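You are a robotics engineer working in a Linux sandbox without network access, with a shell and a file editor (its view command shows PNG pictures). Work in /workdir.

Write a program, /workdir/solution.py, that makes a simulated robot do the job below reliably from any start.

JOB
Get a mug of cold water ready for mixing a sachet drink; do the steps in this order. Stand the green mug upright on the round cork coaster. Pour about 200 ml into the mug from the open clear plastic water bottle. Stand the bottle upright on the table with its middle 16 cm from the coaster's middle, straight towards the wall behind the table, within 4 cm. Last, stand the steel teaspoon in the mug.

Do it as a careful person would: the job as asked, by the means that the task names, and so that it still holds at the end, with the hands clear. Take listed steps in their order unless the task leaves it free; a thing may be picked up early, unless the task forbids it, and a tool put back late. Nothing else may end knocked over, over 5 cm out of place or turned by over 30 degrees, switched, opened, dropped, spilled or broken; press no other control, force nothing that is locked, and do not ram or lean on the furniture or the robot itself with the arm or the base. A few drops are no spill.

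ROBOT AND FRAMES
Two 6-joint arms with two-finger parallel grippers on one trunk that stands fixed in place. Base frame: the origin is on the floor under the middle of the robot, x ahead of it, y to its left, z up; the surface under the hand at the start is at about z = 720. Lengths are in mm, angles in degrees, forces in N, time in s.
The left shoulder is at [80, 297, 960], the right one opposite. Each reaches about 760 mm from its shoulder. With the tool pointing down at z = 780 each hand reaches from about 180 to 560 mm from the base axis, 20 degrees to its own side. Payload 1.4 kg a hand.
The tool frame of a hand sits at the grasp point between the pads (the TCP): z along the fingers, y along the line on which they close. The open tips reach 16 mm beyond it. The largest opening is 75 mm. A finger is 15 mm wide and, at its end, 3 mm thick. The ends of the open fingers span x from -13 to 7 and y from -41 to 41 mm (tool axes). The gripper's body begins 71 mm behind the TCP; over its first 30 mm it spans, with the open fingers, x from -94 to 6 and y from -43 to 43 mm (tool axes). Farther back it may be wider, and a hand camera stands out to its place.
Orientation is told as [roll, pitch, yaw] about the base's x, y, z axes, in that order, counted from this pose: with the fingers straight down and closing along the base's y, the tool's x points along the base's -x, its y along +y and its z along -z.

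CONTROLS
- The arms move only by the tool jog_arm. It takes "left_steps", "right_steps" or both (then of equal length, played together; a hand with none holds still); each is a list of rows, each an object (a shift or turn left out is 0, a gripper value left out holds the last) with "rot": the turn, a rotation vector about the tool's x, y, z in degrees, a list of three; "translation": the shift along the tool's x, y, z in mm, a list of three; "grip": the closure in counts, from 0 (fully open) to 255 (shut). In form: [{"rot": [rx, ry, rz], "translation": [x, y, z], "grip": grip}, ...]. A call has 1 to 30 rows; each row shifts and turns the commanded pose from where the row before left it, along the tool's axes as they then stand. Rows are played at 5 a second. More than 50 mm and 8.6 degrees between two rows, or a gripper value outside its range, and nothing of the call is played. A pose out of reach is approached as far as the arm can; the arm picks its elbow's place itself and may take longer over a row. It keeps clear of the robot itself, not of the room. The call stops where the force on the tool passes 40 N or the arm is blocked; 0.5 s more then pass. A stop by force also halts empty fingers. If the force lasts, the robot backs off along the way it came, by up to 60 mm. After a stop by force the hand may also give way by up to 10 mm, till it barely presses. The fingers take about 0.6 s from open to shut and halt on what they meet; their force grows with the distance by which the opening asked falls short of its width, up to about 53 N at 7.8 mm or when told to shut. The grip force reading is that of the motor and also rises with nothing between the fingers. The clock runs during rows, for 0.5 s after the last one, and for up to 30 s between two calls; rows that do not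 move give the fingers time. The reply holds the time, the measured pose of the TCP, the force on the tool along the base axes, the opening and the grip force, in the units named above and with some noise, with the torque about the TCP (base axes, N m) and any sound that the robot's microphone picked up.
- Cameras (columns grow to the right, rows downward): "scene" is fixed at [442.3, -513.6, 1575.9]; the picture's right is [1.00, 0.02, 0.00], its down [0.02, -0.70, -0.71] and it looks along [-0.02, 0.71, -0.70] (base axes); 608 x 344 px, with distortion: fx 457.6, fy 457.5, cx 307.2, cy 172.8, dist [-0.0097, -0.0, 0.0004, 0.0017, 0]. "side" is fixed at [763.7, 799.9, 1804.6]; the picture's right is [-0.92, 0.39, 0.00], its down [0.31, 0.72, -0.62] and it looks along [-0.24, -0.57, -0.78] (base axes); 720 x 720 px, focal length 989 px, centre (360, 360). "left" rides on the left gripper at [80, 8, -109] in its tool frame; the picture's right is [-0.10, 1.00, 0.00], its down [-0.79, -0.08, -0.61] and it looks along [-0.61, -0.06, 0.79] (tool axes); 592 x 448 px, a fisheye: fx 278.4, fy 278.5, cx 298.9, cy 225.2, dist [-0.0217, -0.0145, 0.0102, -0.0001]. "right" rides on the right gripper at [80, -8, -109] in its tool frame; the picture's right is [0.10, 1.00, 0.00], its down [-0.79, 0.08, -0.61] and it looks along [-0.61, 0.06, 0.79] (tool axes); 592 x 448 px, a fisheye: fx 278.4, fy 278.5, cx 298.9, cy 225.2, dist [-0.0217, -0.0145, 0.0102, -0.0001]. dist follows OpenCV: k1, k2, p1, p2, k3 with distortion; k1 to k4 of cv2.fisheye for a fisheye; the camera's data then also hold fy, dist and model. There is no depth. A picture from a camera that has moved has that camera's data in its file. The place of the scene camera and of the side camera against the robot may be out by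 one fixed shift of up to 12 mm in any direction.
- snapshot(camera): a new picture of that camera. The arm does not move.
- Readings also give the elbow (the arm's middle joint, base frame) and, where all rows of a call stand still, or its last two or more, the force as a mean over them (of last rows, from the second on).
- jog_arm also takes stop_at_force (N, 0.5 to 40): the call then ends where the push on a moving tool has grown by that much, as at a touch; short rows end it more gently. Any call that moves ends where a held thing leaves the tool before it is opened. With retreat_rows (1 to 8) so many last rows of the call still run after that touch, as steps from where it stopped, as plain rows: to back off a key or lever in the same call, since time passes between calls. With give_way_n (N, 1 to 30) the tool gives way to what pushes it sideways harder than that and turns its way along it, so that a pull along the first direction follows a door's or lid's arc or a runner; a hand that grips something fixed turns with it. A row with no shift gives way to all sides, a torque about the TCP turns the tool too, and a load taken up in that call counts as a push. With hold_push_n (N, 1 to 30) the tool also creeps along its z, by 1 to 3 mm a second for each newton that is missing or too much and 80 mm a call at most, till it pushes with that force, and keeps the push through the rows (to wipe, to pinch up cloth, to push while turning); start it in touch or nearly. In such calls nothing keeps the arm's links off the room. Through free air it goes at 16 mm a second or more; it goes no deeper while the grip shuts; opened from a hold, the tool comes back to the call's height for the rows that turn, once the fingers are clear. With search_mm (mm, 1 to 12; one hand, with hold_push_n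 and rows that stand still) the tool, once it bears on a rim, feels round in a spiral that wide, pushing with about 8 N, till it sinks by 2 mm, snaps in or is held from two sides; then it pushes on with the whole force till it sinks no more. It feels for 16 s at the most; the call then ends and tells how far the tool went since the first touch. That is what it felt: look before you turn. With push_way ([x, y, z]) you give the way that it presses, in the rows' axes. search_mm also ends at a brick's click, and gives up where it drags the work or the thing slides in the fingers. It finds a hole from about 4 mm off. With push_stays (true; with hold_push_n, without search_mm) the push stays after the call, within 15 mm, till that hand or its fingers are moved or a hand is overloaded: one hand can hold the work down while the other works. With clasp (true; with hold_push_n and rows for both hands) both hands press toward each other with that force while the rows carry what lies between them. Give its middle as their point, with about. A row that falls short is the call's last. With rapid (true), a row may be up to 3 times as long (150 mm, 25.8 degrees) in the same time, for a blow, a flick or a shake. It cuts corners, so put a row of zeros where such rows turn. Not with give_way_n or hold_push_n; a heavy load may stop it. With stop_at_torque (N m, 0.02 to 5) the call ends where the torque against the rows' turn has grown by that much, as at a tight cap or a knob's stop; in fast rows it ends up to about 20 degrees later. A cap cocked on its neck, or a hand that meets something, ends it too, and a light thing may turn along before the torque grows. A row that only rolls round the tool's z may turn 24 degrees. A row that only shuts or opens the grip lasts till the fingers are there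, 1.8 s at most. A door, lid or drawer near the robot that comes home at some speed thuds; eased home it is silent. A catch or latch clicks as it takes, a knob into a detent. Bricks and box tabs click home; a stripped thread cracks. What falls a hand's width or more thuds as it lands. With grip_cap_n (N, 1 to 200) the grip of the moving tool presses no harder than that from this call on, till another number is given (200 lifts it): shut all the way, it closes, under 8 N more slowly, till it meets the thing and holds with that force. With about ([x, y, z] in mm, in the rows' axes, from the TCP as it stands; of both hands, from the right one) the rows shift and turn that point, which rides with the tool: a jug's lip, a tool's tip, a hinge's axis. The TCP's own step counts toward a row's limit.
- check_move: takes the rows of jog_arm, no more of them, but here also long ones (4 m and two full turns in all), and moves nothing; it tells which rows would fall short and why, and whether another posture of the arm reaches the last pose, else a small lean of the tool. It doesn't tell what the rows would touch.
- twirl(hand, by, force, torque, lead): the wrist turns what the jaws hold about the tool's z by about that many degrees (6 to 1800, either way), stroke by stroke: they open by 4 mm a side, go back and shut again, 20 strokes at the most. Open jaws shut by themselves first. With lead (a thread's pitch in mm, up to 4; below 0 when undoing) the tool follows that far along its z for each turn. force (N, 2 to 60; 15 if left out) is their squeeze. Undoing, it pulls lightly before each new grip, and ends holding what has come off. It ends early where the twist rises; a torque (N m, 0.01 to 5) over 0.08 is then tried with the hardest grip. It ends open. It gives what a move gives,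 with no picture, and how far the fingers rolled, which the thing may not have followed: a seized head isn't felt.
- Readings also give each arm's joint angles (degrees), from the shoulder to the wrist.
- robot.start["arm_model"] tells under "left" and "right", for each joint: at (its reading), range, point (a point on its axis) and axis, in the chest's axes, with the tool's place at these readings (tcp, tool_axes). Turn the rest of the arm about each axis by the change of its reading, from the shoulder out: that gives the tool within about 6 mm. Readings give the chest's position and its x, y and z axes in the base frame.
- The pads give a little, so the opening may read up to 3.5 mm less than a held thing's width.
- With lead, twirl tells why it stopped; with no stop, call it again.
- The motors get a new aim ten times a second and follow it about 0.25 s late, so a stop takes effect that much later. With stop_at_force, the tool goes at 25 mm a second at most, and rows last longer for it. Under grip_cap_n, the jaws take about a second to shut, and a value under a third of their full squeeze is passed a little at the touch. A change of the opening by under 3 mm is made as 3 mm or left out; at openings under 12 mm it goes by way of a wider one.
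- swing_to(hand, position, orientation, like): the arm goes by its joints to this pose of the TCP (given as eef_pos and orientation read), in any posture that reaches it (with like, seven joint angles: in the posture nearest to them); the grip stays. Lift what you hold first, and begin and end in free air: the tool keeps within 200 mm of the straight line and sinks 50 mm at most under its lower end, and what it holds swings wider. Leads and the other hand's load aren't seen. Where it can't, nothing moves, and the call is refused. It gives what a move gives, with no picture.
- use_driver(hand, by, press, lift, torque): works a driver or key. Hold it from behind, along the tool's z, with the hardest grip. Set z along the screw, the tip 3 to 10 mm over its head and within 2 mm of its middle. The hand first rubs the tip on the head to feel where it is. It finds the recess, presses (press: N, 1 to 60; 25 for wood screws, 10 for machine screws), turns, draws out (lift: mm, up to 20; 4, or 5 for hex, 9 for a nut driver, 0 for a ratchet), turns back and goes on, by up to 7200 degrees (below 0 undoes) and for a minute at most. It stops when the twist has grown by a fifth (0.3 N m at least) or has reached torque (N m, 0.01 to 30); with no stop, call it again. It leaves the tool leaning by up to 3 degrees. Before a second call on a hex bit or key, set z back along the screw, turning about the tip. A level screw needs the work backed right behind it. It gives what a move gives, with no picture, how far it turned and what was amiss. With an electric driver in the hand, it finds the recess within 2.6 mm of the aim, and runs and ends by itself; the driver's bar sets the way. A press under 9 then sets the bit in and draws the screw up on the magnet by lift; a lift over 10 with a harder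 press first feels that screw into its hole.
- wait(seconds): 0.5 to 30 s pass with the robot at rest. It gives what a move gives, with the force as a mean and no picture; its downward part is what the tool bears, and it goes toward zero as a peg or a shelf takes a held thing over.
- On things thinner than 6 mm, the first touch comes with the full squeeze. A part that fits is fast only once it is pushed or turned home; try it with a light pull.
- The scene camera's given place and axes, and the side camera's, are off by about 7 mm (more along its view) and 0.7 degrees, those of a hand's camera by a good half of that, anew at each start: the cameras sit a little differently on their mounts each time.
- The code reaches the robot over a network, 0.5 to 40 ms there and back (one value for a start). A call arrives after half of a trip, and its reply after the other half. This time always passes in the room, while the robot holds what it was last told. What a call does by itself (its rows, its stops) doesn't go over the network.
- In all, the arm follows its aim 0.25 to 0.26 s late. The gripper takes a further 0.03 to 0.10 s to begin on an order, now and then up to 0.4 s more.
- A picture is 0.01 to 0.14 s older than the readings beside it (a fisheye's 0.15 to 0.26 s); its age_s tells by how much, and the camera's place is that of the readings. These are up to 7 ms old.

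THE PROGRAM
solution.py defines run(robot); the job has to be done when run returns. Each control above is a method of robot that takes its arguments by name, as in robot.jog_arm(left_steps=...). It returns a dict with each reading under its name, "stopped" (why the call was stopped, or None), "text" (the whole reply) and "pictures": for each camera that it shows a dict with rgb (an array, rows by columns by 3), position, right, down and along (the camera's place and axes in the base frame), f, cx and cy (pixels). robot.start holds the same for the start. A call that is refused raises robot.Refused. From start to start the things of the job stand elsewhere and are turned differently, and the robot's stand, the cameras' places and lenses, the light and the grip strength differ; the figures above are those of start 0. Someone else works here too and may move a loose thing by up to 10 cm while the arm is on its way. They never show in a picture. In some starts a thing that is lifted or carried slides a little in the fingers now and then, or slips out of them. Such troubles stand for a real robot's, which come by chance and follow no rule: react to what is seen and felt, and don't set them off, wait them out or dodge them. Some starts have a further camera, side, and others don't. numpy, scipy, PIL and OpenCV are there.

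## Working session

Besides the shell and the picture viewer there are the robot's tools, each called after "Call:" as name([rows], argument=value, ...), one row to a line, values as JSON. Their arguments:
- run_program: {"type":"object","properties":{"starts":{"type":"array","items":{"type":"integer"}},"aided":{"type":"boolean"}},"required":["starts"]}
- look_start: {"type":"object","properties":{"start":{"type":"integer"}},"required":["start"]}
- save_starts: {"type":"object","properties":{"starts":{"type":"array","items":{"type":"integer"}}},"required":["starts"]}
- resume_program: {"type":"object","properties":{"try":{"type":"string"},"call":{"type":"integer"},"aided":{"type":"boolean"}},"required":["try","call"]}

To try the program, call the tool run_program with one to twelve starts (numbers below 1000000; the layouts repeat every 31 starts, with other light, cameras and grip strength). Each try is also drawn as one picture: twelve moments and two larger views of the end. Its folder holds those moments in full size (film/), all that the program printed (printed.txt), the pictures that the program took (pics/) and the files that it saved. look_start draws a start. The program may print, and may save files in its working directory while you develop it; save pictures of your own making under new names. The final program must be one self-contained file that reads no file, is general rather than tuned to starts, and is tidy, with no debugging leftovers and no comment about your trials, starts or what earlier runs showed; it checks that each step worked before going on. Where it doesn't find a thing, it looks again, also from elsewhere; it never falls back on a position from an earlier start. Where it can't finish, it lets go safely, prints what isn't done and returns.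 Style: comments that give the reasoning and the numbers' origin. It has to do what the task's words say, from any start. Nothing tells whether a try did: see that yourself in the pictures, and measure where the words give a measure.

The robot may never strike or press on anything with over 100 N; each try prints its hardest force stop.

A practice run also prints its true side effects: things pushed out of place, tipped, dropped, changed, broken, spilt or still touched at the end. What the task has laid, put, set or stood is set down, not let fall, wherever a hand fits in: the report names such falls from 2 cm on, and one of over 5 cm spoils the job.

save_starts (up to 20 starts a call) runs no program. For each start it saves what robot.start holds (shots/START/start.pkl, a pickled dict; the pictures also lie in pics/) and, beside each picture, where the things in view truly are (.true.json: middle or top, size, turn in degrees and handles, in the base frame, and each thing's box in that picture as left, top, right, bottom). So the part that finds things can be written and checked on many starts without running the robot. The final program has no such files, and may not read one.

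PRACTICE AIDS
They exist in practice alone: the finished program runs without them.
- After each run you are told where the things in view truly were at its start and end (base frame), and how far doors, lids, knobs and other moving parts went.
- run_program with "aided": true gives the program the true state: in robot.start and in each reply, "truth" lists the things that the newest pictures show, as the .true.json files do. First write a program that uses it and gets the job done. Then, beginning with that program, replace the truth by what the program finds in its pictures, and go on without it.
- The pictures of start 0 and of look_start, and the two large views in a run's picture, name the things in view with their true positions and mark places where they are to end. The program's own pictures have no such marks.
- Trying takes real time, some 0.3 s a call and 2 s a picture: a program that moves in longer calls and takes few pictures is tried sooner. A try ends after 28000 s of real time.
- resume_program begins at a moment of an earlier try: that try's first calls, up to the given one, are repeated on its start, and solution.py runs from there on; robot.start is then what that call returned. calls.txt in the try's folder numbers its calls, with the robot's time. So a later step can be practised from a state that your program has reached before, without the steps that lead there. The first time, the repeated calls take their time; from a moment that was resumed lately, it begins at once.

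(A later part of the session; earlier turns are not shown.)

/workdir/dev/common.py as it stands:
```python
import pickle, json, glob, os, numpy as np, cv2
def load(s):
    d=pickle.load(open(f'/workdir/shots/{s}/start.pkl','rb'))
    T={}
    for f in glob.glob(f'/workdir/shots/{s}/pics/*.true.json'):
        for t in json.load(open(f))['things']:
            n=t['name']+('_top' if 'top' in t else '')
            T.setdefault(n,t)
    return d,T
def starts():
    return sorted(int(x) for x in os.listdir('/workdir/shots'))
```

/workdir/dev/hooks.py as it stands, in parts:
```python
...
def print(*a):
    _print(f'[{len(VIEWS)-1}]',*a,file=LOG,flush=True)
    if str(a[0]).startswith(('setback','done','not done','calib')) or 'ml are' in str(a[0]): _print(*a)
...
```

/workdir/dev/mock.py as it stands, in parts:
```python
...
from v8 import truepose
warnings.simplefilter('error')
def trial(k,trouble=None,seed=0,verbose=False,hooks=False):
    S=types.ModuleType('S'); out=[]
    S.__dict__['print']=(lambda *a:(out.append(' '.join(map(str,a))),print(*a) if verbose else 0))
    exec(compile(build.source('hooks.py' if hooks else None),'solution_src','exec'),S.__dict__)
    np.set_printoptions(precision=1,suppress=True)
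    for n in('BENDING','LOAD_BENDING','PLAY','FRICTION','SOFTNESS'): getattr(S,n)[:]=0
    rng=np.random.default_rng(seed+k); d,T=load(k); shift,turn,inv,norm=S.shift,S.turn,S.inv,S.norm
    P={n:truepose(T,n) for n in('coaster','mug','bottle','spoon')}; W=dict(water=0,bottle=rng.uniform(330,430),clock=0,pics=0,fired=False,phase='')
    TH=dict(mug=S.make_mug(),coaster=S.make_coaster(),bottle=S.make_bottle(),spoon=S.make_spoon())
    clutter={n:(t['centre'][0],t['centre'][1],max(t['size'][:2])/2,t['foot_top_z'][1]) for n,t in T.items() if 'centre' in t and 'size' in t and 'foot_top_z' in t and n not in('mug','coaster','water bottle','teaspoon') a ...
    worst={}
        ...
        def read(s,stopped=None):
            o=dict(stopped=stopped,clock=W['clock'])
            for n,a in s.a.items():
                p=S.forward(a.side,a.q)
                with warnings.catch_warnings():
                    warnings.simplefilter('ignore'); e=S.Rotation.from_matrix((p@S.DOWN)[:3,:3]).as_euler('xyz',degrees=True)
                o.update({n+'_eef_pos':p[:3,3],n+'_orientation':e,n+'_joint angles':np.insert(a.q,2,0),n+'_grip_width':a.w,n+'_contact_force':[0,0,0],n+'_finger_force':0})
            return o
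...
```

```bash
cd /workdir/dev && cat parts/60_plan* parts/70_hand*
```

```text
# ------------------------------------------------------------------------ planning
# The arm is covered with balls (x, y, z, radius) and the room with upright cylinders
# (x, y, radius, top). The hand's sizes were measured on pictures of it.

FINGER = [(16, -8, 3), (0, -22, 6), (-25, -42, 14), (-40, -62, 21), (-52, -94, 26)]  # z, back edge, thickness
HAND_BODY = [(x, y, -72, 15) for x in (-79, -44, -9) for y in (-45, 0, 45)] + [
    (-44, 0, -110, 32), (-44, 0, -150, 32), (-44, 0, -190, 36), (10, 0, -119, 10), (35, 0, -119, 10),
    (60, 0, -119, 10), (88, 0, -116, 23)]  # palm, motor, camera stalk, camera
LINK_BALLS = {2: [(0, 0, 0, 50), (80, 0, 50, 45), (160, 0, 60, 42), (245, 0, 60, 45)],
              4: [(0, 0, 0, 42), (70, 0, 0, 46)]}  # by the joint's index
SHELF = (-9810, 0, 10000, 895)  # the slab under the shoulders ends at x = 190
SAFE = 25.0                     # more room than this is worth nothing


def finger_points(width):
    return np.array([(x, side * (max(width, 1) / 2 + y), z) for z, back, thickness in FINGER
                     for x in np.linspace(back, 7, 2 + (7 - back) // 35) for y in (0, thickness) for side in (-1, 1)])


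def cover(arm, q, width, held=()):
    """The centres and radii of the balls that cover an arm in postures q, and of those that it holds."""
    frames = chain(arm.side, q)
    tool_balls = np.vstack([np.pad(finger_points(width), ((0, 0), (0, 1))), HAND_BODY, np.reshape(held, (-1, 4))])
    groups = [(frames[i], np.array(balls, float)) for i, balls in LINK_BALLS.items()] + [(frames[-1], tool_balls)]
    return (np.concatenate([apply(arm.base @ frame, balls[:, :3]) for frame, balls in groups], -2),
            np.concatenate([balls[:, 3] for _, balls in groups]))


def solids_of(thing, pose=None):
    pose = thing.pose if pose is None else pose
    x, radius, height = thing.solids.T
    return np.column_stack([apply(pose, np.outer(x, [1, 0, 0]))[:, :2], radius, pose[2, 3] + height])


def slack(arm, q):
    """How many degrees the postures are from a joint's limit or a stretched elbow; below 0 if out of reach."""
    readings = q - arm.offsets
    to_limit = np.minimum(readings - LIMITS[:, 0], LIMITS[:, 1] - readings).min(-1)
    return np.nan_to_num(np.minimum(to_limit - 3, q[..., 2] - ELBOW_STRAIGHT - 12), nan=-99)


def room(arm, q, solids, width, held=()):
    """The least distance of the arm and what it holds from the table, the solids and the other arm."""
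    result = np.full(q.shape[:-1], -99.0)
    usable = slack(arm, q) > 0
    centres, radii = cover(arm, q[usable], width, held)
    gaps = centres[..., 2] - TABLE_Z
    for x, y, radius, top in [*solids, SHELF]:
        beside, above = np.hypot(centres[..., 0] - x, centres[..., 1] - y) - radius, centres[..., 2] - top
        outside = np.hypot(beside.clip(0), above.clip(0))
        gaps = np.minimum(gaps, np.where(outside > 0, outside, np.maximum(beside, above)))
    other = arm.other
    for posture in (other.joints, *other.intended):
        others, other_radii = cover(other, posture, other.width, other.held_balls())
        between = (cdist(centres.reshape(-1, 3), others) - other_radii).min(1).reshape(gaps.shape)
        gaps = np.minimum(gaps, between - 15)  # the arms' errors add up, hence 15 mm more
    result[usable] = (gaps - radii).min(-1)
    return result


def in_sight(eyes, points, balls):
    """For each eye, the share of its points that none of the balls hides."""
    centres, radii = balls[:, :3], balls[:, 3]
    ways = (points - eyes[:, None])[:, :, None]
    offsets = centres - eyes[:, None, None]
    along = ((offsets * ways).sum(-1) / (ways * ways).sum(-1)).clip(0, 1)
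    return (norm(offsets - along[..., None] * ways) > np.maximum(radii, 12)).all(-1).mean(-1)


def merit(arm, poses, solids, width, held=()):
    """Rates ways of doing a thing, each a row of poses, by their worst; below 0 is no way."""
    q = arm.inverse(poses)
    space, free = room(arm, q, solids, width, held).min(-1), slack(arm, q).min(-1)
    twist = norm(q[..., 4:] - [90, 0]).max(-1)  # a straight wrist is the best calibrated
    return np.where(space > 5, 10 + np.minimum(space, SAFE) + 0.7 * np.minimum(free, 15) - 0.04 * twist, -1e3)


def route(arm, goal, solids, upright):
    """Postures that lead clear of everything to the goal pose, or None.

    The plain way turns all joints evenly, or keeps what is held upright. It is lifted
    and bent aside as little as will do; a load is kept low, in case it should slip.
    """
    start = arm.pose
    if upright:
        plain = straight(start, goal, count=24)
    else:
        plain = arm.forward(np.linspace(arm.inverse(start), arm.inverse(goal), 25)[1:])
    plain = np.concatenate([[start] * 8, plain, [goal] * 8])
    rise = np.r_[np.arange(8) / 7, np.ones(24), np.arange(8)[::-1] / 8]
    bow = np.r_[np.zeros(8), np.sin(np.linspace(0, np.pi, 25)[1:]).clip(0) ** 0.8, np.zeros(8)]
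    x, y, z = grid([0, -60, -130, -200, 60], [0, -70, 70, -150, 150], [0, 25, 70, 130, 220])
    costs = 0.05 * np.hypot(x, y) + (0.3 if upright else 0.05) * z
    best_cost, best = np.inf, None
    for batch in np.array_split(np.argsort(costs), 12):
        if costs[batch[0]] > best_cost:
            break
        q = arm.inverse(shift(np.outer(x[batch], bow), np.outer(y[batch], bow), np.outer(z[batch], rise)) @ plain)
        space = room(arm, q, solids, arm.width, arm.held_balls())
        # Neither end need have more room than it has; in between, a tight spot counts heavily.
        ends = np.minimum(space[:, 0], space[:, -1])
        sound = (space.min(1) > np.minimum(ends - 1, 10)) & (ends > -99) & (abs(np.diff(q, axis=1)).max((1, 2)) < 25)
        total = np.where(sound, costs[batch] + 0.3 * ((1.5 * SAFE - space).clip(0) ** 2).mean(1), np.inf)
        if total.min() < best_cost:
            best_cost, best = total.min(), q[total.argmin()]
    return best

# ----------------------------------------------------------------------- handling

HEADINGS = np.arange(-180, 180, 7.5)
CARRY_HEIGHT = 22.0       # clears the spoon and a bottle's cap, and is no great fall
MOVED = 12.0              # the cameras agree better than this; a thing that is further off has been moved
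TOUR = SURVEY[[2, 7, 9]]  # these show the whole work area between them

# How the fingers take a thing: their opening before, their force, the widths that they
# read while they hold it, and how far the aim goes beneath the table to keep them down on it.
Jaws = collections.namedtuple("Jaws", "opening force narrowest widest press")


def pitched(degrees):
    """The tool pointing down, then tipped towards +x; its camera is underneath."""
    return turn("y", -degrees) @ DOWN


def all_round(place):
    return shift(*place) @ turn("z", HEADINGS)


def stood(pose, level):
    """The pose put upright on a level."""
    return shift(*pose[:2, 3], level) @ turn("z", bearing(pose[:3, 0]))


class Workplace:
    """The arms and the things, and the moves that all steps are made of."""

    def __init__(self, robot):
        self.arms = left, right = Arm(robot, "left"), Arm(robot, "right")
        left.other, right.other = right, left
        self.things = [make_coaster(), make_mug(), make_bottle(), make_spoon()]
        self.coaster, self.mug, self.bottle, self.spoon = self.things
        self.overview = []  # the survey's views
        self.setbacks = 0
        self.chance = np.random.default_rng(0)

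    def best_first(self, scores):
        """The indices of the scores above 0, the best first; after setbacks, other ways get a chance."""
        order = np.argsort(-scores + self.chance.normal(0, min(2 * self.setbacks, 8), len(scores)))
        return order[scores[order] > 0]

    def in_turn(self):
        """The arms in the order in which they best get out of the way: empty before laden, high before low."""
        return sorted(self.arms, key=lambda arm: (arm.held is not None, -arm.pose[2, 3]))

    def standing(self, *but):
        """The things that are known to stand about, but for these."""
        but = [*but, *(arm.held for arm in self.arms)]
        return [thing for thing in self.things if thing.pose is not None and thing not in but]

    def solids(self, *but):
        # Other things stand behind the job's own. They are not looked for; the arms keep out of there.
        far = max((thing.place[0] + BOTTLE_OFFSET * (thing is self.coaster) for thing in self.things if thing.pose is not None), default=0)
        return np.vstack([solids_of(thing) for thing in self.standing(*but)] + [(far + 75 + 1e4, 0, 1e4, TABLE_Z + 240)])

    def level_under(self, thing, place):
        return TABLE_Z + COASTER_HEIGHT * (thing is self.mug and norm((place - self.coaster.place)[:2]) < 50)

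    # Looking

    def spot(self, thing, views, reach=130, around=None):
        """Looks for a thing round where it was; tells whether it is there."""
        around = thing.place if around is None else around
        steps = np.arange(-reach, reach + 1, 5)
        pose, clarity = thing.search(views, around[0] + steps, around[1] + steps, self.level_under(thing, around))
        print("  spot", thing.name, views[0].arm.name[0], len(views), pose[:3, 3] - around, round(bearing(pose[:3, 0])), round(clarity, 2))  #DBG
        if clarity > thing.clear:
            # A single picture may hide the mug's handle, or leave open whether it is in front or behind.
            if thing is self.mug and len(views) == 1 and norm(turn_vector(inv(thing.pose) @ pose)) > 25:
                pose = shift(*(pose[:3, 3] - thing.place)) @ thing.pose
            thing.pose = pose
        return clarity > thing.clear

    def confirm(self, thing, view, reach=130):
        """Makes sure that a thing is still in its place, and takes that place more exactly."""
        was = thing.place
        require(self.spot(thing, [view], reach) and norm((thing.place - was)[:2]) < MOVED,
                f"the {thing.name} is not where it was")

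    def take_stock(self, views, things):
        """Finds the things, wherever on the table they stand."""
        for thing in things:
            if thing.pose is None or not self.spot(thing, views, 15):
                guess, _ = thing.search(views, np.arange(200, 850, 7), np.arange(-550, 600, 7), TABLE_Z)
                require(self.spot(thing, views, 15, guess[:3, 3]), f"the {thing.name} is not to be seen")

    def tour(self):
        """Pictures of the table by the free hands; after more than one setback, from every survey posture."""
        free = [arm for arm in self.in_turn() if not arm.held]
        for arm in free:
            self.park(arm)
        views = []
        for arm in free:
            for posture in TOUR if self.setbacks < 2 else SURVEY:
                path = route(arm, arm.forward(posture + arm.offsets), self.solids(), upright=False)
                if path is not None:
                    arm.move(path, 200)
                    views.append(arm.look())
            self.park(arm)
        require(views, "no camera gets a view of the table")
        return views

    def watch(self, thing, busy, poses, rises, sights):
        """Has the idle hand look at a thing from so many degrees above, and gives that view.

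        It keeps clear of the poses that the busy hand is about to take, and has as much as
        it can of `sights` (points on the thing, for an eye towards +x) in sight at the last
        of them. If the thing does not show, it tries from other sides.
        """
        arm = busy.other
        way, spin, distance, rise = grid(np.arange(-180, 180, 15), [0, -35, 35, -70, 70], [270, 330, 400, 480], rises)
        sides = shift(*thing.place) @ turn("z", way)
        # The fingers stand in the middle of the picture, so the thing is held 22 degrees beside them.
        hands = (sides @ shift(z=thing.solids[0, 2]) @ turn("y", 90 - rise) @ turn("z", spin + 180)
                 @ shift(z=distance) @ pitched(22 - CAMERA_PITCH) @ shift(*-arm.mount[:3, 3]))
        reachable = slack(arm, arm.inverse(hands)) > 0
        hands, sides, way, distance = hands[reachable], sides[reachable], way[reachable], distance[reachable]
        busy.intended = coming = busy.inverse(poses)
        scores = merit(arm, hands[:, None], self.solids(), OPENING) - 0.05 * (distance - 270)
        busy.intended = []
        for posture in (busy.joints, coming[-1]):
            balls = np.vstack([np.column_stack(cover(busy, posture, busy.width, busy.held_balls())),
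                               *(other.balls_at(other.pose) for other in self.standing(thing))])
            scores += 25 * in_sight((hands @ arm.mount)[:, :3, 3], apply(sides, sights), balls)
        for _ in range(3):
            order = self.best_first(scores)
            k = order[self.travel(arm, hands[order], within=None)]
            print("watch", way[k], distance[k], rise[reachable][k], round(scores[k]))  #DBG
            was, view = thing.place, arm.look()
            if self.spot(thing, [view]):
                require(norm((thing.place - was)[:2]) < MOVED, f"the {thing.name} has been moved")
                return view
            scores[abs((way - way[k] + 180) % 360 - 180) < 40] = -1
        raise Trouble(f"the {thing.name} is not to be seen")

    def follow_slide(self, arm):
        """Sees whether the held thing has slid or turned between the pads, and allows for it."""
        thing, view = arm.held, arm.look()

        def slides(*ranges):
            x, z, tip = grid(*ranges)
            return inv(arm.in_hand) @ shift(x, 0, z) @ turn("y", tip) @ arm.in_hand

        was = view.tool @ arm.in_hand
        rough = thing.ranked([view], was @ slides(np.arange(-12, 25, 4), [0, -5, 5, 10], np.arange(-24, 25, 4)), 5.0)[0]
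        now = thing.polish([view], rough, lambda step: slides(*np.outer([1, 1, 0.6], [0, -step, step])))
        change = inv(view.tool) @ now @ inv(arm.in_hand)  #DBG
        print("  hold", thing.name, change[:3, 3], turn_vector(change)[1].round(1), round(thing.clarity([view], was), 2), round(thing.clarity([view], now), 2), arm.width)  #DBG
        # The picture's grain alone changes the clarity by less than 0.1.
        if thing.clarity([view], now) > max(thing.clarity([view], was) + 0.1, thing.clear):
            arm.in_hand = inv(view.tool) @ now

    # Moving

    def travel(self, arm, goals, within=1.5):
        """Goes to the first of the goal poses that a way leads to; tells which that was."""
        for index, goal in enumerate(goals[:12]):
            path = route(arm, goal, self.solids(), upright=arm.held in (self.mug, self.bottle))
            if path is not None:
                arm.move(path, 120 if arm.held else 200, within)
                return index
        raise Trouble(f"no clear way for the {arm.name} hand")

    def park(self, arm):
        if abs(arm.joints - arm.offsets - PARK).max() > 6:
            self.travel(arm, [arm.forward(PARK + arm.offsets)], within=None)

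    def withdraw(self, arm, goal, speed, solids):
        """Goes straight towards a pose, as far as the arm reaches and has room."""
        path = arm.line(goal)
        space = room(arm, path, solids, arm.width)
        usable = np.logical_and.accumulate(space > np.clip(space[0] - 3, -50, 10))
        if usable.any():
            arm.move(path[usable], speed)

    def pick(self, thing, plan, jaws):
        """Takes a thing, unless a hand has it already, and tells which hand that is.

        plan() gives options (score, arm, poses), the poses leading from the grasp outwards.
        The hand looks again at each of them, in case someone has moved the thing meanwhile.
        """
        for arm in self.arms:
            if arm.held is thing:
                return arm
        for arm in self.in_turn():
            if arm.held:
                self.put_back(arm)
            self.park(arm)
        scores, arms, ways = zip(*plan())
        order = self.best_first(np.array(scores))
        require(len(order), f"no way to take hold of the {thing.name}")
        arm = arms[order[0]]
        ways = [ways[k] for k in order if arms[k] is arm]
        grip, *stations = inv(thing.pose) @ ways[self.travel(arm, [way[-1] for way in ways])]
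        print(thing.name, arm.name, round(scores[order[0]]), len(stations), arm.inverse(thing.pose @ grip).round(), grip[:3, 2])  #DBG
        arm.jaws, arm.retreat = jaws, inv(grip) @ stations[:2][-1]
        self.confirm(thing, arm.look())
        arm.grip(jaws.opening)
        for station in stations[::-1] + [shift(z=2 * jaws.press) @ grip]:
            arm.move(arm.line(thing.pose @ station), 60, within=1.0)
            if station is not stations[-1]:
                self.confirm(thing, arm.look(), reach=40)
        arm.move(arm.line(shift(z=-jaws.press) @ thing.pose @ grip), 20, within=None if jaws.press else 1.5)
        print("  at grasp", (inv(thing.pose @ grip) @ arm.pose)[:3, 3], arm.read("contact_force"))  #DBG
        arm.grip(0, jaws.force)
        print("  closed", arm.width, arm.read("finger_force"))  #DBG
        require(arm.holds(), f"the fingers did not close on the {thing.name} as they should")
        arm.held, arm.borne, arm.setbacks = thing, 0.0, 0
        if thing is not self.spoon:  # which the shut fingers hide
            self.spot(thing, [arm.look()], reach=10)
        arm.in_hand = inv(arm.pose) @ thing.pose
        print("  in grip", (arm.in_hand @ grip)[:3, 3])  #DBG
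        lift = arm.line(shift(z=CARRY_HEIGHT) @ arm.pose)
        arm.bear(1.0, lift[0] / 2 + arm.joints / 2)
        arm.move(lift, 40, within=2.0)
        if thing is not self.spoon:
            self.follow_slide(arm)
        return arm

    def carry(self, arm, place):
        """Brings the held thing over a place, turned as suits the arm; gives its pose to be."""
        poses = all_round(place)
        tools = poses @ inv(arm.in_hand)
        above, solids = shift(z=CARRY_HEIGHT) @ tools, self.solids()
        scores = np.minimum(merit(arm, np.stack([tools, tools @ arm.retreat], 1), solids, arm.jaws.opening),
                            merit(arm, above[:, None], solids, arm.width, arm.held_balls()))
        order = self.best_first(scores + 6 - 0.03 * norm(turn_vector(inv(arm.pose) @ tools)))
        return poses[order[self.travel(arm, above[order])]]

    def set_down(self, arm, pose):
        """Lowers the held thing from just above a pose, hands over its weight and lets go."""
        thing = arm.held
        if thing is not self.spoon:
            self.follow_slide(arm)
        tool = pose @ inv(arm.in_hand)
        arm.move(arm.line(shift(z=10) @ tool), 40, within=1.0)
        # The hand's height may be out by 5 mm, and the soft arm presses with only 0.6 N for each mm beyond.
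        arm.move(arm.line(shift(z=-7) @ tool), 20)
        print("  down", (arm.pose @ arm.in_hand - pose)[:3, 3], arm.read("contact_force"))  #DBG
        arm.bear(0.0, arm.joints)
        print("  down", (arm.pose @ arm.in_hand - pose)[:3, 3], arm.read("contact_force"))  #DBG
        thing.pose = pose
        self.let_go(arm)

    def put_back(self, arm):
        pose = arm.held.pose
        self.travel(arm, [shift(z=CARRY_HEIGHT) @ pose @ inv(arm.in_hand)])
        self.set_down(arm, pose)

    def let_go(self, arm):
        """Opens the fingers and backs off the way they came."""
        arm.held, arm.trim = None, 0 * arm.trim
        arm.grip(arm.jaws.opening)
        self.withdraw(arm, arm.pose @ arm.retreat, 60, [])
        arm.retreat = None
        arm.grip(OPENING)

    def sort_out(self):
        """After a setback: free hands rise above all that may have been moved; a load that keeps giving trouble goes back."""
        for arm in self.in_turn():
            if arm.held and not arm.holds():
                pose = arm.pose @ arm.in_hand
                arm.held.pose, arm.held = stood(pose, self.level_under(arm.held, pose[:3, 3])), None
            if arm.held:
                arm.setbacks += 1
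                if arm.setbacks == 1:
                    continue
                self.park(arm.other)
                self.put_back(arm)
            if arm.retreat is not None:
                self.let_go(arm)
            if arm.pose[2, 3] < 1000:
                self.withdraw(arm, shift(z=1040 - arm.pose[2, 3]) @ arm.pose, 120, self.solids())
```

```bash
cd /workdir/dev && cat parts/80_job*
```

```text
# ------------------------------------------------------------------------- the job

SETBACKS = 10  # after so many the job is given up

# The mug is wider than the jaws open, so they pinch its wall. The more the hand is pitched,
# the longer the chord that a finger cuts in the mug, so the less deep it goes.
MUG_JAWS = Jaws(48, 200, 1.5, 20, 0)
RIM_GRIPS = [(25, 15, -2), (38, 12, 0), (50, 9, 2), (62, 6, 4)]  # pitch, depth, lead that centres the chord

# The bottle is thin, so it gets half the full squeeze. It is taken as near its weight's
# middle as the camera under the hand allows.
BOTTLE_JAWS = Jaws(OPENING, 25, 48, 70, 0)
BOTTLE_GRIP = shift(-4, 0, 100) @ pitched(75)


def spoon_grip(along, flip, pitch, lean):
    """The tool in the spoon's frame, its tips on the table beside the handle; flip 180 has the camera over the bowl."""
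    low = 16 * np.cos(np.radians(pitch)) + 7.5 * np.sin(np.radians(abs(pitch)))  # the tips' lowest corner
    return shift(along) @ turn("x", lean) @ shift(z=low) @ turn("z", flip) @ pitched(pitch)


# Each grip comes with what it costs: leaning sideways lifts one fingertip off the thin handle.
# With the first kind the fingers clear the mug's rim by 9 mm or more. The second kind only
# has to move the spoon, so it takes the handle where that arches highest.
SPOON_JAWS = Jaws(30, 200, 1, 14, 4)
DIPPING_GRIPS = [(spoon_grip(-84, flip, pitch, lean), 0.8 * abs(lean))
                 for flip, pitch in [(180, -20), (180, -10), (180, 0), (0, 34), (0, 28)] for lean in (0, -8, 8)]
SHIFTING_GRIPS = [(spoon_grip(-52, flip, pitch, lean), 0.8 * abs(lean))
                  for flip in (0, 180) for pitch in (-20, 0, 18, 34) for lean in (0, -12, 12, -24, 24)]


class Job(Workplace):
    """The four steps, and the checks that they hold."""

    def __init__(self, robot):
        super().__init__(robot)
        self.water = 0.0  # in the mug, as last seen

    def mug_goal(self):
        return self.coaster.place + COASTER_HEIGHT * UP

    def bottle_goal(self):
        return self.coaster.place + [BOTTLE_OFFSET, 0, 0]

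    def off(self, thing, goal):
        return norm((thing.place - goal)[:2]) if thing in self.standing() else np.inf

    def undone(self):
        """The steps that are not done, as last seen. The limits leave room for the cameras' 5 mm or 10 ml."""
        known = self.coaster.pose is not None
        steps = {self.place_mug: known and self.off(self.mug, self.mug_goal()) < 14,
                 self.pour_water: self.water > WATER - 18,
                 self.stand_bottle: known and self.off(self.bottle, self.bottle_goal()) < 28,
                 self.stand_spoon: self.spoon not in self.things}
        return [step for step, done in steps.items() if not done]

    def look_round(self):
        if self.overview:
            views = self.tour()
        else:
            views = survey(self.arms)
            for arm in self.arms:
                learn_wood(arm, views)
            self.overview = views
        held = [arm.held for arm in self.arms]
        self.take_stock(views, [thing for thing in self.things if thing not in held])

    def work(self):
        """Does what is still to do, in order, and looks over the table after each step that frees the hands."""
        self.look_round()
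        while self.undone():
            step = self.undone()[0]
            step()
            if not any(arm.held for arm in self.arms):
                self.look_round()
            require(step not in self.undone(), f"'{step.__name__.replace('_', ' ')}' has not worked out")

    # The mug

    def plan_mug(self):
        body = solids_of(self.mug)
        body[0, 3] -= 60  # one finger goes inside
        others, lifts = self.solids(self.mug), shift(z=np.array([0.0, 50.0]))
        turns = abs((HEADINGS[:, None] - HEADINGS + 180) % 360 - 180)
        for arm, (pitch, depth, lead), side in itertools.product(self.arms, RIM_GRIPS, (-1, 1)):
            grip = shift(lead, 35 * side, MUG_HEIGHT - depth) @ pitched(pitch)
            picks, puts = (lifts @ (all_round(place) @ grip)[:, None] for place in (self.mug.place, self.mug_goal()))
            then = (merit(arm, puts, others, MUG_JAWS.opening) - 0.04 * turns).max(1)
            scores = np.minimum(merit(arm, picks, np.vstack([others, body]), MUG_JAWS.opening), then) - 0.1 * pitch + 10
            yield from ((score, arm, poses) for score, poses in zip(scores, picks))

    def place_mug(self):
        arm = self.pick(self.mug, self.plan_mug, MUG_JAWS)
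        pose = self.carry(arm, self.mug_goal())
        self.watch(self.coaster, arm, pose @ inv(arm.in_hand) @ [arm.retreat, np.eye(4)], (30, 40, 50), hoop(50, 6, count=4))
        self.set_down(arm, shift(*(self.mug_goal() - pose[:3, 3])) @ pose)

    # The bottle

    def pouring(self, way, spin, tilt):
        """The bottle's pose as it is tilted towards the heading `way`, turned by `spin` about its axis.

        From 45 degrees on, long before water comes, its lip (13 mm off the axis) is 12 mm short
        of the mug's middle. It comes down to 22 mm over the rim, with its foot clear of the table.
        """
        cos, sin = np.cos(np.radians(tilt)), np.sin(np.radians(tilt))
        back = 12 + 1.6 * np.maximum(45 - tilt, 0)
        up = np.maximum(MUG_HEIGHT + 22 + 0.7 * np.maximum(85 - tilt, 0), BOTTLE_HEIGHT * cos + 19 * sin + CARRY_HEIGHT)
        return (shift(*self.mug.place) @ turn("z", way) @ shift(-back, 0, up)
                @ turn("y", tilt) @ shift(-13, 0, -BOTTLE_HEIGHT) @ turn("z", spin))

    def pouring_merits(self, arm, grip):
        way, spin = grid(np.arange(-180, 180, 15), [-60, -45, -30, 30, 45, 60])
        poses = self.pouring(way[:, None], spin[:, None], np.array([0, 20, 40, 55, 72, 84, 96.0])) @ grip
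        return way, spin, merit(arm, poses, self.solids(self.bottle), self.bottle.girth, self.bottle.balls_at(inv(grip)))

    def plan_bottle(self):
        """The hand comes from the side; if it can, from so far that a bottle moved by 10 cm is still clear of it."""
        others, backs = self.solids(self.bottle), shift(*np.transpose([(0, 0, 0), (-38, 0, 0), (-75, 0, 0), (-115, 0, 15), (-155, 0, 40)]))
        for arm in self.arms:
            picks, puts = (all_round(place)[:, None] @ backs @ BOTTLE_GRIP for place in (self.bottle.place, self.bottle_goal()))
            later = merit(arm, puts[:, :3], others, OPENING).max()
            if self.pour_water in self.undone():
                later = min(later, self.pouring_merits(arm, BOTTLE_GRIP)[2].max() + 10)
            for count in (3, 4, 5):
                scores = merit(arm, picks[:, :count], others, OPENING)
                scores = np.minimum(scores, later) + 0.1 * scores - arm.side + 3 * (count - 3)
                yield from ((score, arm, poses[:count]) for score, poses in zip(scores, picks))

    def pour_water(self):
        """Tilts the bottle bit by bit while the other hand's camera reads the waterline in the mug."""
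        arm = self.pick(self.bottle, self.plan_bottle, BOTTLE_JAWS)

        def grip():  # with the bottle's x taken along the fingers
            return turn("z", -bearing(inv(arm.in_hand)[:3, 2])) @ inv(arm.in_hand)

        ways, spins, scores = self.pouring_merits(arm, grip())
        starts = self.pouring(ways, spins, 0 * ways) @ grip()
        order = self.best_first(scores + 8 - 0.02 * norm(turn_vector(inv(arm.pose) @ starts))
                                - 0.01 * norm(starts[:, :3, 3] - arm.pose[:3, 3]))
        k = order[self.travel(arm, starts[order])]
        print("pour", ways[k], spins[k], round(scores[k]))  #DBG

        def tools(tilts):
            return self.pouring(ways[k], spins[k], tilts) @ grip()

        def tip(start, end, speed, within=None):
            arm.move(arm.inverse(tools(np.linspace(start, end, 2 + int(abs(end - start) / 2))[1:])), speed, within)
            return end

        far_wall = np.vstack([hoop(-MUG_BORE, z, 60, count=2) for z in (30, 57)])
        view = self.watch(self.mug, arm, tools(np.array([20, 40, 60, 96, 84.0])), (46, 53, 60), far_wall)
        dry = 0 if self.water else np.nan_to_num(wall_blueness(view, self.mug.place))
        full = self.bottle.mass + self.water / 1000

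        def read_water():
            view = arm.other.look()
            self.confirm(self.mug, view, reach=20)
            water = water_shown(wall_blueness(view, self.mug.place) - dry)
            require(water > self.water - 40, "the waterline is not to be seen")
            self.water, self.bottle.mass = water, full - water / 1000
            print(f"  tilt {tilt:.1f} {tilt_of(arm.pose @ arm.in_hand):.1f} water {water:.0f}")  #DBG

        tilt = 0.0
        try:
            read_water()
            while self.water < WATER - 6:
                # Even a brimful bottle gives less than 100 ml by 70 degrees, and a half-full one has
                # begun by 87. Then each degree gives 20 to 24 ml, within 3 s. At 100 it is empty.
                require(tilt < (100 if self.water else 87), "the water does not come, or is not to be seen")
                if tilt < 65:
                    tilt = tip(tilt, 45 if tilt < 30 else 70, 100, within=1.5)
                else:
                    tilt = tip(tilt, tilt + np.clip((WATER - self.water) / 28, 0.5, 2.5), 20)
                before = tilt_of(arm.pose @ arm.in_hand)
                self.follow_slide(arm)
                tilt += tilt_of(arm.pose @ arm.in_hand) - before
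                arm.wait(2.0)
                read_water()
        finally:
            if arm.holds():
                tilt = tip(tilt, 0, 80)
        read_water()
        print(f"{self.water:.0f} ml are in the mug")

    def stand_bottle(self):
        arm = self.pick(self.bottle, self.plan_bottle, BOTTLE_JAWS)
        self.park(arm.other)
        self.set_down(arm, self.carry(arm, self.bottle_goal()))

    # The spoon

    def dipping(self, heights):
        """The spoon's poses, bowl down and leaning 15 degrees, with its tip so high over the mug's floor.

        The tip enters the mug in the middle and ends 14 mm aside, so that the handle falls back on the rim.
        """
        heights = np.array(heights, float)
        return (all_round(self.mug.place)[:, None] @ shift(np.interp(heights, [0, 90], [14, 0]), 0, MUG_FLOOR + heights)
                @ turn("y", 90 - 15) @ shift(-22.5, 0, -10))

    def dipping_merits(self, arm, grip):
        body = solids_of(self.mug)
        body[0, 3] -= 25  # the fingertips go inside
        poses = self.dipping([4, 60, 115]) @ grip
        poses = np.concatenate([poses, poses[:, :1] @ shift(z=-50)], 1)
        return merit(arm, poses, np.vstack([self.solids(self.mug, self.spoon), body]), 22)

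    def pinching_merits(self, arm, tools):
        """The fingertips are meant to touch the table, so the room is judged a little higher up."""
        scores = merit(arm, shift(z=np.array([15.0, 60.0])) @ tools[..., None, :, :], self.solids(self.spoon), SPOON_JAWS.opening)
        return np.where(slack(arm, arm.inverse(tools)) > 0, scores, -1e3)

    def plan_spoon(self, grips=DIPPING_GRIPS):
        for arm, (grip, cost) in itertools.product(self.arms, grips):
            tool = self.spoon.pose @ grip
            score = self.pinching_merits(arm, tool[None])[0]
            if score > 0 and grips is DIPPING_GRIPS:
                score = min(score, self.dipping_merits(arm, grip).max() + 5)
            yield score - cost, arm, shift(z=np.array([0.0, 60.0])) @ tool

    def shift_spoon(self):
        """Lays the spoon on bare table nearby, turned so that it can be taken for dipping."""
        arm = self.pick(self.spoon, lambda: self.plan_spoon(SHIFTING_GRIPS), SPOON_JAWS)
        x, y, yaw = grid(np.arange(300, 600, 50), np.arange(-350, 450, 50), np.arange(-180, 180, 30))
        poses = shift(x, y, TABLE_Z) @ turn("z", yaw) @ shift(47)
        around = apply(poses, np.column_stack(grid(np.arange(-145, 60, 25), [-40, 0, 40], [0])))
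        gaps = [norm(around[..., :2] - solid[:2]) - solid[2] for solid in self.solids()]
        poses = poses[is_bare(self.overview, around).all(1) & (np.min(gaps, (0, 2)) > 0)]
        again = [self.pinching_merits(taker, poses @ grip) for taker in self.arms for grip, cost in DIPPING_GRIPS
                 if not cost and self.dipping_merits(taker, grip).max() > 0]
        scores = np.minimum(self.pinching_merits(arm, poses @ inv(arm.in_hand)), np.max(again, 0, initial=-1e3))
        poses = poses[self.best_first(scores - 0.03 * norm(poses[:, :3, 3] - self.spoon.place))]
        self.set_down(arm, poses[self.travel(arm, shift(z=CARRY_HEIGHT) @ poses @ inv(arm.in_hand))])
        self.look_round()

    def stand_spoon(self):
        # A score under 22 means less than a centimetre of room, or a joint near its limit.
        if self.spoon in self.standing() and max(score for score, _, _ in self.plan_spoon()) < 22:
            self.shift_spoon()
        arm = self.pick(self.spoon, self.plan_spoon, SPOON_JAWS)
        grip = inv(arm.in_hand)
        above = self.dipping([115])[:, 0] @ grip
        order = self.best_first(self.dipping_merits(arm, grip) + 6 - 0.03 * norm(turn_vector(inv(arm.pose) @ above)))
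        k = order[self.travel(arm, above[order])]
        self.watch(self.mug, arm, self.dipping([60, 4])[k] @ grip, (30, 40, 50), hoop(39, MUG_HEIGHT, count=4))
        for height in (90, 4):
            arm.move(arm.line(self.dipping([height])[k, 0] @ grip), 40, within=1.5)
            arm.look(), arm.other.look()  #DBG
        print("  dipped", arm.read("contact_force"))  #DBG
        arm.jaws, arm.retreat = SPOON_JAWS._replace(opening=22), shift(z=-50)
        self.let_go(arm)
        arm.look(), arm.other.look()  #DBG
        self.things.remove(self.spoon)  # from now on it is part of the mug, which it makes taller and wider
        self.mug.solids = np.vstack([self.mug.solids, (0, 55, 130)])

    def give_up(self):
        """Sets down what a hand still holds, where it came from or else right below, and clears the hands away."""
        for arm in self.in_turn():
            with contextlib.suppress(Trouble):
                if arm.held:
                    self.put_back(arm)
            with contextlib.suppress(Trouble):
                if arm.held:
                    pose = arm.pose @ arm.in_hand
                    self.set_down(arm, stood(pose, self.level_under(arm.held, pose[:3, 3])))
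                if arm.retreat is not None:
                    self.let_go(arm)
                self.park(arm)


def run(robot):
    job = Job(robot)
    while job.setbacks < SETBACKS:
        try:
            if job.setbacks and job.overview:
                job.sort_out()
            job.work()
            print(f"done: the mug is {job.off(job.mug, job.mug_goal()):.0f} mm off the coaster's middle, "
                  f"the bottle {job.off(job.bottle, job.bottle_goal()):.0f} mm off its place")
            return
        except Trouble as trouble:
            print(f"setback: {trouble}")
            job.setbacks += 1
    job.give_up()
    print("not done:", ", ".join(step.__name__.replace("_", " ") for step in job.undone()) or "the last check")
```

```bash
cd /workdir/dev && python - <<'E'
s=open('mock.py').read()
s=s.replace("warnings.simplefilter('error')\n","warnings.simplefilter('error',RuntimeWarning)\n")
s=s.replace("(lambda *a:(out.append","(lambda *a,**kw:(out.append")
open('mock.py','w').write(s)
E
time python mock.py "[0]" None -v 2>&1 | tail -70
```

```text
  at grasp [-0. -0.  0.] [0. 0. 0.]
  closed 7.0 0.0
  spot mug l 1 [0. 0. 0.] 125 0.7
  in grip [ 0. -0. -0.]
watch -135.0 330.0 30.0 61
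  spot coaster r 1 [0. 0. 0.] 0 0.7
  down [ 0. -0. -7.] [0. 0. 0.]
  down [ 0. -0. -7.] [0. 0. 0.]
  spot coaster r 6 [0. 0. 0.] 0 0.7
  spot mug r 6 [ 0. -0.  0.] 143 0.7
  spot bottle r 6 [0. 0. 0.] 0 0.7
  spot spoon r 6 [0. 0. 0.] -82 0.7
bottle right 50 4 [ 19.  38. 133. -60.  44. -16.] [ 0.4  0.9 -0.3]
  spot bottle r 1 [0. 0. 0.] 0 0.7
  spot bottle r 1 [0. 0. 0.] 0 0.7
  spot bottle r 1 [0. 0. 0.] 0 0.7
  spot bottle r 1 [0. 0. 0.] 0 0.7
  spot bottle r 1 [0. 0. 0.] 0 0.7
  at grasp [-0.  0.  0.] [0. 0. 0.]
  closed 57.0 0.0
  spot bottle r 1 [0. 0. 0.] 0 0.7
  in grip [ 0. -0. -0.]
pour 90.0 -45.0 35
watch 150.0 400.0 46.0 88
  spot mug l 1 [0. 0. 0.] 143 0.7
  spot mug l 1 [0. 0. 0.] 143 0.7
  tilt 0.0 0.0 water 0
  spot mug l 1 [0. 0. 0.] 143 0.7
  tilt 45.0 45.0 water 0
  spot mug l 1 [0. 0. 0.] 143 0.7
  tilt 70.0 70.0 water 0
  spot mug l 1 [0. 0. 0.] 143 0.7
  tilt 72.5 72.5 water 0
  spot mug l 1 [0. 0. 0.] 143 0.7
  tilt 75.0 75.0 water 0
  spot mug l 1 [0. 0. 0.] 143 0.7
  tilt 77.5 77.5 water 0
  spot mug l 1 [0. 0. 0.] 143 0.7
  tilt 80.0 80.0 water 39
  spot mug l 1 [0. 0. 0.] 143 0.7
  tilt 82.5 82.5 water 93
  spot mug l 1 [0. 0. 0.] 143 0.7
  tilt 85.0 85.0 water 150
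  spot mug l 1 [0. 0. 0.] 143 0.7
  tilt 86.8 86.8 water 191
  spot mug l 1 [0. 0. 0.] 143 0.7
  tilt 87.3 87.3 water 203
  spot mug l 1 [0. 0. 0.] 143 0.7
  tilt 0.0 0.0 water 203
203 ml are in the mug
  down [ 0.  0. -7.] [0. 0. 0.]
  down [ 0.  0. -7.] [0. 0. 0.]
  spot coaster l 6 [0. 0. 0.] 0 0.7
  spot mug l 6 [0. 0. 0.] 143 0.7
  spot bottle l 6 [0. 0. 0.] 0 0.7
  spot spoon l 6 [0. 0. 0.] -82 0.7
spoon left 32 1 [-25.  44. 110.  31.  71.  72.] [ 0.3 -0.  -0.9]
  spot spoon l 1 [0. 0. 0.] -82 0.7
  spot spoon l 1 [0. 0. 0.] -82 0.7
  at grasp [-1.4  0.   3.8] [0. 0. 0.]
  closed 6.0 0.0
  in grip [ 1.4 -0.  -3.8]
watch -135.0 330.0 30.0 80
  spot mug r 1 [0. 0. 0.] 143 0.7
  dipped [0. 0. 0.]
  spot coaster r 6 [0. 0. 0.] 0 0.7
  spot mug r 6 [0. 0. 0.] 143 0.7
  spot bottle r 6 [0. 0. 0.] 0 0.7
done: the mug is 0 mm off the coaster's middle, the bottle 0 mm off its place
0 ok  (0, 203, 0, 2) t 337 pics 86 cpu 9  {} []
real	0m9.983s
user	0m9.761s
sys	0m0.352s
```

```bash
cd /workdir/dev && export OMP_NUM_THREADS=1 OPENBLAS_NUM_THREADS=1 && (python mock.py "range(0,16)" None > m1.txt 2>&1 & python mock.py "range(16,31)" None > m2.txt 2>&1; wait); cat m1.txt m2.txt; python mock.py "[0]" None -h | tail -3
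```

```text
0 ok  (0, 203, 0, 2) t 337 pics 86 cpu 9  {} []
1 ok  (0, 200, 0, 2) t 333 pics 86 cpu 9  {} []
2 ok  (0, 194, 0, 2) t 342 pics 86 cpu 9  {'mug:electric kettle': -10, 'bottle:electric kettle': 5} []
3 ok  (0, 201, 0, 2) t 343 pics 88 cpu 9  {} []
4 ok  (0, 197, 0, 2) t 338 pics 84 cpu 9  {'bottle:lid': 2} []
5 ok  (0, 194, 0, 2) t 395 pics 92 cpu 11  {} []
6 ok  (0, 201, 0, 2) t 343 pics 86 cpu 9  {} []
7 BAD (0, 0, 209, 265) t 672 pics 200 cpu 25  {} ['no clear way for the left hand', 'no clear way for the left hand', 'no clear way for the left hand', 'no clear way for the left hand']
8 ok  (0, 196, 0, 2) t 336 pics 84 cpu 9  {'bottle:lid': 6} []
9 ok  (0, 195, 0, 2) t 336 pics 83 cpu 7  {} []
10 ok  (0, 197, 0, 2) t 335 pics 84 cpu 6  {'arms': 21} []
11 ok  (0, 202, 0, 2) t 346 pics 88 cpu 6  {} []
12 ok  (0, 194, 0, 2) t 393 pics 93 cpu 7  {} []
13 ok  (0, 195, 0, 2) t 396 pics 92 cpu 7  {} []
14 ok  (0, 195, 0, 2) t 386 pics 90 cpu 7  {} []
15 ok  (0, 204, 0, 2) t 341 pics 86 cpu 6  {} []
16 ok  (0, 201, 0, 2) t 387 pics 94 cpu 11  {} []
17 ok  (0, 195, 0, 2) t 343 pics 84 cpu 9  {} []
18 ok  (0, 197, 0, 2) t 344 pics 86 cpu 6  {} []
19 ok  (0, 197, 0, 2) t 338 pics 86 cpu 7  {} []
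20 ok  (0, 195, 0, 2) t 333 pics 84 cpu 8  {} []
21 ok  (0, 205, 0, 2) t 349 pics 85 cpu 9  {'bottle:lid': 2} []
22 ok  (0, 196, 0, 2) t 397 pics 93 cpu 12  {'bottle:mug': 8} []
23 ok  (0, 204, 0, 2) t 338 pics 86 cpu 8  {'arms': 18} []
24 ok  (0, 196, 0, 2) t 391 pics 94 cpu 9  {} []
25 ok  (0, 203, 0, 2) t 352 pics 88 cpu 8  {} []
26 ok  (0, 200, 0, 2) t 336 pics 86 cpu 8  {} []
27 ok  (0, 204, 0, 2) t 341 pics 84 cpu 8  {'spoon:bottle': 8} []
28 BAD (0, 195, 0, 209) t 798 pics 202 cpu 20  {} ['no clear way for the left hand', 'no clear way for the left hand', 'no clear way for the left hand', 'no clear way for the left hand']
29 ok  (0, 201, 0, 2) t 347 pics 88 cpu 6  {} []
30 ok  (0, 205, 0, 2) t 346 pics 88 cpu 6  {} []
0 ok  (0, 203, 0, 2) t 337 pics 86 cpu 7  {} []
```

```bash
cd /workdir/dev && python mock.py "[7]" None -v 2>&1 | head -30; python mock.py "[28]" None -v 2>&1 | sed -n 45,90p; python - <<'E'
from common import load
for k in (2,4,7,8,21,28):
    d,T=load(k); print(k)
    for n,t in T.items():
        if 'centre' in t: print('   ',n,t['centre'],t.get('size'),t.get('foot_top_z'),t.get('turn'))
E
```

```text
  spot coaster l 22 [0. 0. 0.] 0 0.7
  spot mug l 22 [0. 0. 0.] 4 0.7
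  spot bottle l 22 [0. 0. 0.] 0 0.7
  spot spoon l 22 [0. 0. 0.] 53 0.7
mug left 53 1 [ 7. 46. 82. 27. 87. -7.] [ 0.4 -0.1 -0.9]
  spot mug l 1 [0. 0. 0.] 4 0.7
  spot mug l 1 [0. 0. 0.] 4 0.7
  at grasp [ 0. -0. -0.] [0. 0. 0.]
  closed 7.0 0.0
  spot mug l 1 [0. 0. 0.] 4 0.7
  in grip [-0.  0.  0.]
watch -120.0 330.0 30.0 65
  spot coaster r 1 [0. 0. 0.] 0 0.7
  down [-0.  0. -7.] [0. 0. 0.]
  down [-0.  0. -7.] [0. 0. 0.]
  spot coaster r 6 [0. 0. 0.] 0 0.7
  spot mug r 6 [-0.  0.  0.] 7 0.7
  spot bottle r 6 [0. 0. 0.] 0 0.7
  spot spoon r 6 [0. 0. 0.] 53 0.7
setback: no clear way for the left hand
  spot coaster l 6 [0. 0. 0.] 0 0.7
  spot mug l 6 [0. 0. 0.] 7 0.7
  spot bottle l 6 [0. 0. 0.] 0 0.7
  spot spoon l 6 [0. 0. 0.] 53 0.7
setback: no clear way for the left hand
  spot coaster l 20 [0. 0. 0.] 0 0.7
  spot mug l 20 [0. 0. 0.] 7 0.7
  spot bottle l 20 [0. 0. 0.] 0 0.7
  spot spoon l 20 [0. 0. 0.] 53 0.7
setback: no clear way for the left hand
  spot mug l 1 [0. 0. 0.] 53 0.7
  tilt 80.0 80.0 water 60
  spot mug l 1 [0. 0. 0.] 53 0.7
  tilt 82.5 82.5 water 114
  spot mug l 1 [0. 0. 0.] 53 0.7
  tilt 85.0 85.0 water 172
  spot mug l 1 [0. 0. 0.] 53 0.7
  tilt 86.0 86.0 water 195
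  spot mug l 1 [0. 0. 0.] 53 0.7
  tilt 0.0 0.0 water 195
195 ml are in the mug
  down [-0.  0. -7.] [0. 0. 0.]
  down [-0.  0. -7.] [0. 0. 0.]
  spot coaster l 6 [0. 0. 0.] 0 0.7
  spot mug l 6 [0. 0. 0.] 53 0.7
  spot bottle l 6 [-0.  0.  0.] 0 0.7
  spot spoon l 6 [0. 0. 0.] -132 0.7
spoon left 7 1 [ -2.  54.  94.  -8. 100.  50.] [-0.6  0.3 -0.8]
  spot spoon l 1 [0. 0. 0.] -132 0.7
  spot spoon l 1 [0. 0. 0.] -132 0.7
  at grasp [2.  1.6 3. ] [0. 0. 0.]
  closed 6.0 0.0
  in grip [-2.  -1.6 -3. ]
setback: no clear way for the left hand
  spot coaster r 3 [0. 0. 0.] 0 0.7
  spot mug r 3 [0. 0. 0.] 53 0.7
  spot bottle r 3 [0. 0. 0.] 0 0.7
setback: no clear way for the left hand
  down [ 0.  0. -7.] [0. 0. 0.]
  down [-0.  0. -7.] [0. 0. 0.]
  spot coaster r 20 [0. 0. 0.] 0 0.7
  spot mug r 20 [0. 0. 0.] 53 0.7
  spot bottle r 20 [0. 0. 0.] 0 0.7
  spot spoon r 20 [-0.  0.  0.] -132 0.7
spoon left 7 1 [ -2.  54.  94.  -8. 100.  50.] [-0.6  0.3 -0.8]
  spot spoon l 1 [0. 0. 0.] -132 0.7
  spot spoon l 1 [0. 0. 0.] -132 0.7
  at grasp [2.  1.6 3. ] [0. 0. 0.]
  closed 6.0 0.0
  in grip [-2.  -1.6 -3. ]
setback: no clear way for the left hand
  spot coaster r 10 [0. 0. 0.] 0 0.7
  spot mug r 10 [0. 0. 0.] 53 0.7
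  spot bottle r 10 [0. 0. 0.] 0 0.7
setback: no clear way for the left hand
  down [ 0.  0. -7.] [0. 0. 0.]
2
    mug [693.0, -19.0, 767.0] [116.0, 78.0, 95.0] [720.0, 815.0] None
    water bottle [504.0, -83.0, 826.0] [64.0, 64.0, 213.0] [720.0, 933.0] None
    teaspoon [497.0, 283.0, 727.0] [140.0, 29.0, 14.0] [720.0, 734.0] None
    lid [500.0, -150.0, 726.0] [32.0, 32.0, 13.0] [720.0, 733.0] None
    drink sachet [554.0, -549.0, 725.0] [65.0, 10.0, 70.0] [720.0, 730.0] None
    kettle base [680.0, -380.0, 732.0] [187.0, 187.0, 25.0] [720.0, 745.0] None
    tear strip [595.0, -555.0, 725.0] [65.0, 9.0, 12.0] [720.0, 729.0] None
    coaster [499.0, 93.0, 723.0] [100.0, 100.0, 6.0] [720.0, 726.0] None
    kettle switch [780.0, -304.0, 937.0] None None None
    kettle lid [780.0, -198.0, 926.0] None None None
    electric kettle [780.0, -233.0, 829.0] [235.0, 166.0, 217.0] [720.0, 937.0] None
4
    mug [654.0, -228.0, 767.0] [116.0, 78.0, 95.0] [720.0, 815.0] None
    water bottle [495.0, -281.0, 826.0] [64.0, 64.0, 213.0] [720.0, 933.0] None
    teaspoon [352.0, 78.0, 727.0] [140.0, 29.0, 14.0] [720.0, 734.0] None
    lid [550.0, -200.0, 726.0] [32.0, 32.0, 13.0] [720.0, 733.0] None
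    coaster [499.0, -59.0, 723.0] [100.0, 100.0, 6.0] [720.0, 726.0] None
7
    mug [586.0, 266.0, 767.0] [116.0, 78.0, 95.0] [720.0, 815.0] None
    water bottle [436.0, 110.0, 826.0] [64.0, 64.0, 213.0] [720.0, 933.0] None
    teaspoon [588.0, 403.0, 727.0] [140.0, 29.0, 14.0] [720.0, 734.0] None
    lid [550.0, -200.0, 726.0] [32.0, 32.0, 13.0] [720.0, 733.0] None
    coaster [423.0, 259.0, 723.0] [100.0, 100.0, 6.0] [720.0, 726.0] None
    kettle base [730.0, -430.0, 732.0] [187.0, 187.0, 25.0] [720.0, 745.0] None
    drink sachet [604.0, -599.0, 725.0] [65.0, 10.0, 70.0] [720.0, 730.0] None
    tear strip [645.0, -605.0, 725.0] [65.0, 9.0, 12.0] [720.0, 729.0] None
    kettle lid [830.0, -248.0, 926.0] None None None
    kettle switch [830.0, -354.0, 937.0] None None None
    electric kettle [830.0, -283.0, 829.0] [235.0, 166.0, 217.0] [720.0, 937.0] None
8
    mug [563.0, -100.0, 767.0] [116.0, 78.0, 95.0] [720.0, 815.0] None
    water bottle [383.0, -228.0, 826.0] [64.0, 64.0, 213.0] [720.0, 933.0] None
    teaspoon [393.0, 280.0, 727.0] [140.0, 29.0, 14.0] [720.0, 734.0] None
    coaster [394.0, -90.0, 723.0] [100.0, 100.0, 6.0] [720.0, 726.0] None
    lid [500.0, -200.0, 726.0] [32.0, 32.0, 13.0] [720.0, 733.0] None
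21
    mug [718.0, -55.0, 767.0] [116.0, 78.0, 95.0] [720.0, 815.0] None
    water bottle [471.0, -244.0, 826.0] [64.0, 64.0, 213.0] [720.0, 933.0] None
    teaspoon [421.0, 0.0, 727.0] [140.0, 29.0, 14.0] [720.0, 734.0] None
    coaster [471.0, -143.0, 723.0] [100.0, 100.0, 6.0] [720.0, 726.0] None
    lid [550.0, -250.0, 726.0] [32.0, 32.0, 13.0] [720.0, 733.0] None
28
    mug [597.0, 118.0, 767.0] [116.0, 78.0, 95.0] [720.0, 815.0] None
    water bottle [422.0, -37.0, 826.0] [64.0, 64.0, 213.0] [720.0, 933.0] None
    teaspoon [610.0, 306.0, 727.0] [140.0, 29.0, 14.0] [720.0, 734.0] None
    lid [550.0, -250.0, 726.0] [32.0, 32.0, 13.0] [720.0, 733.0] None
    coaster [418.0, 138.0, 723.0] [100.0, 100.0, 6.0] [720.0, 726.0] None
    kettle base [730.0, -480.0, 732.0] [187.0, 187.0, 25.0] [720.0, 745.0] None
    kettle lid [830.0, -298.0, 926.0] None None None
    drink sachet [604.0, -649.0, 725.0] [65.0, 10.0, 70.0] [720.0, 730.0] None
    electric kettle [830.0, -333.0, 829.0] [235.0, 166.0, 217.0] [720.0, 937.0] None
    kettle switch [830.0, -404.0, 937.0] None None None
```

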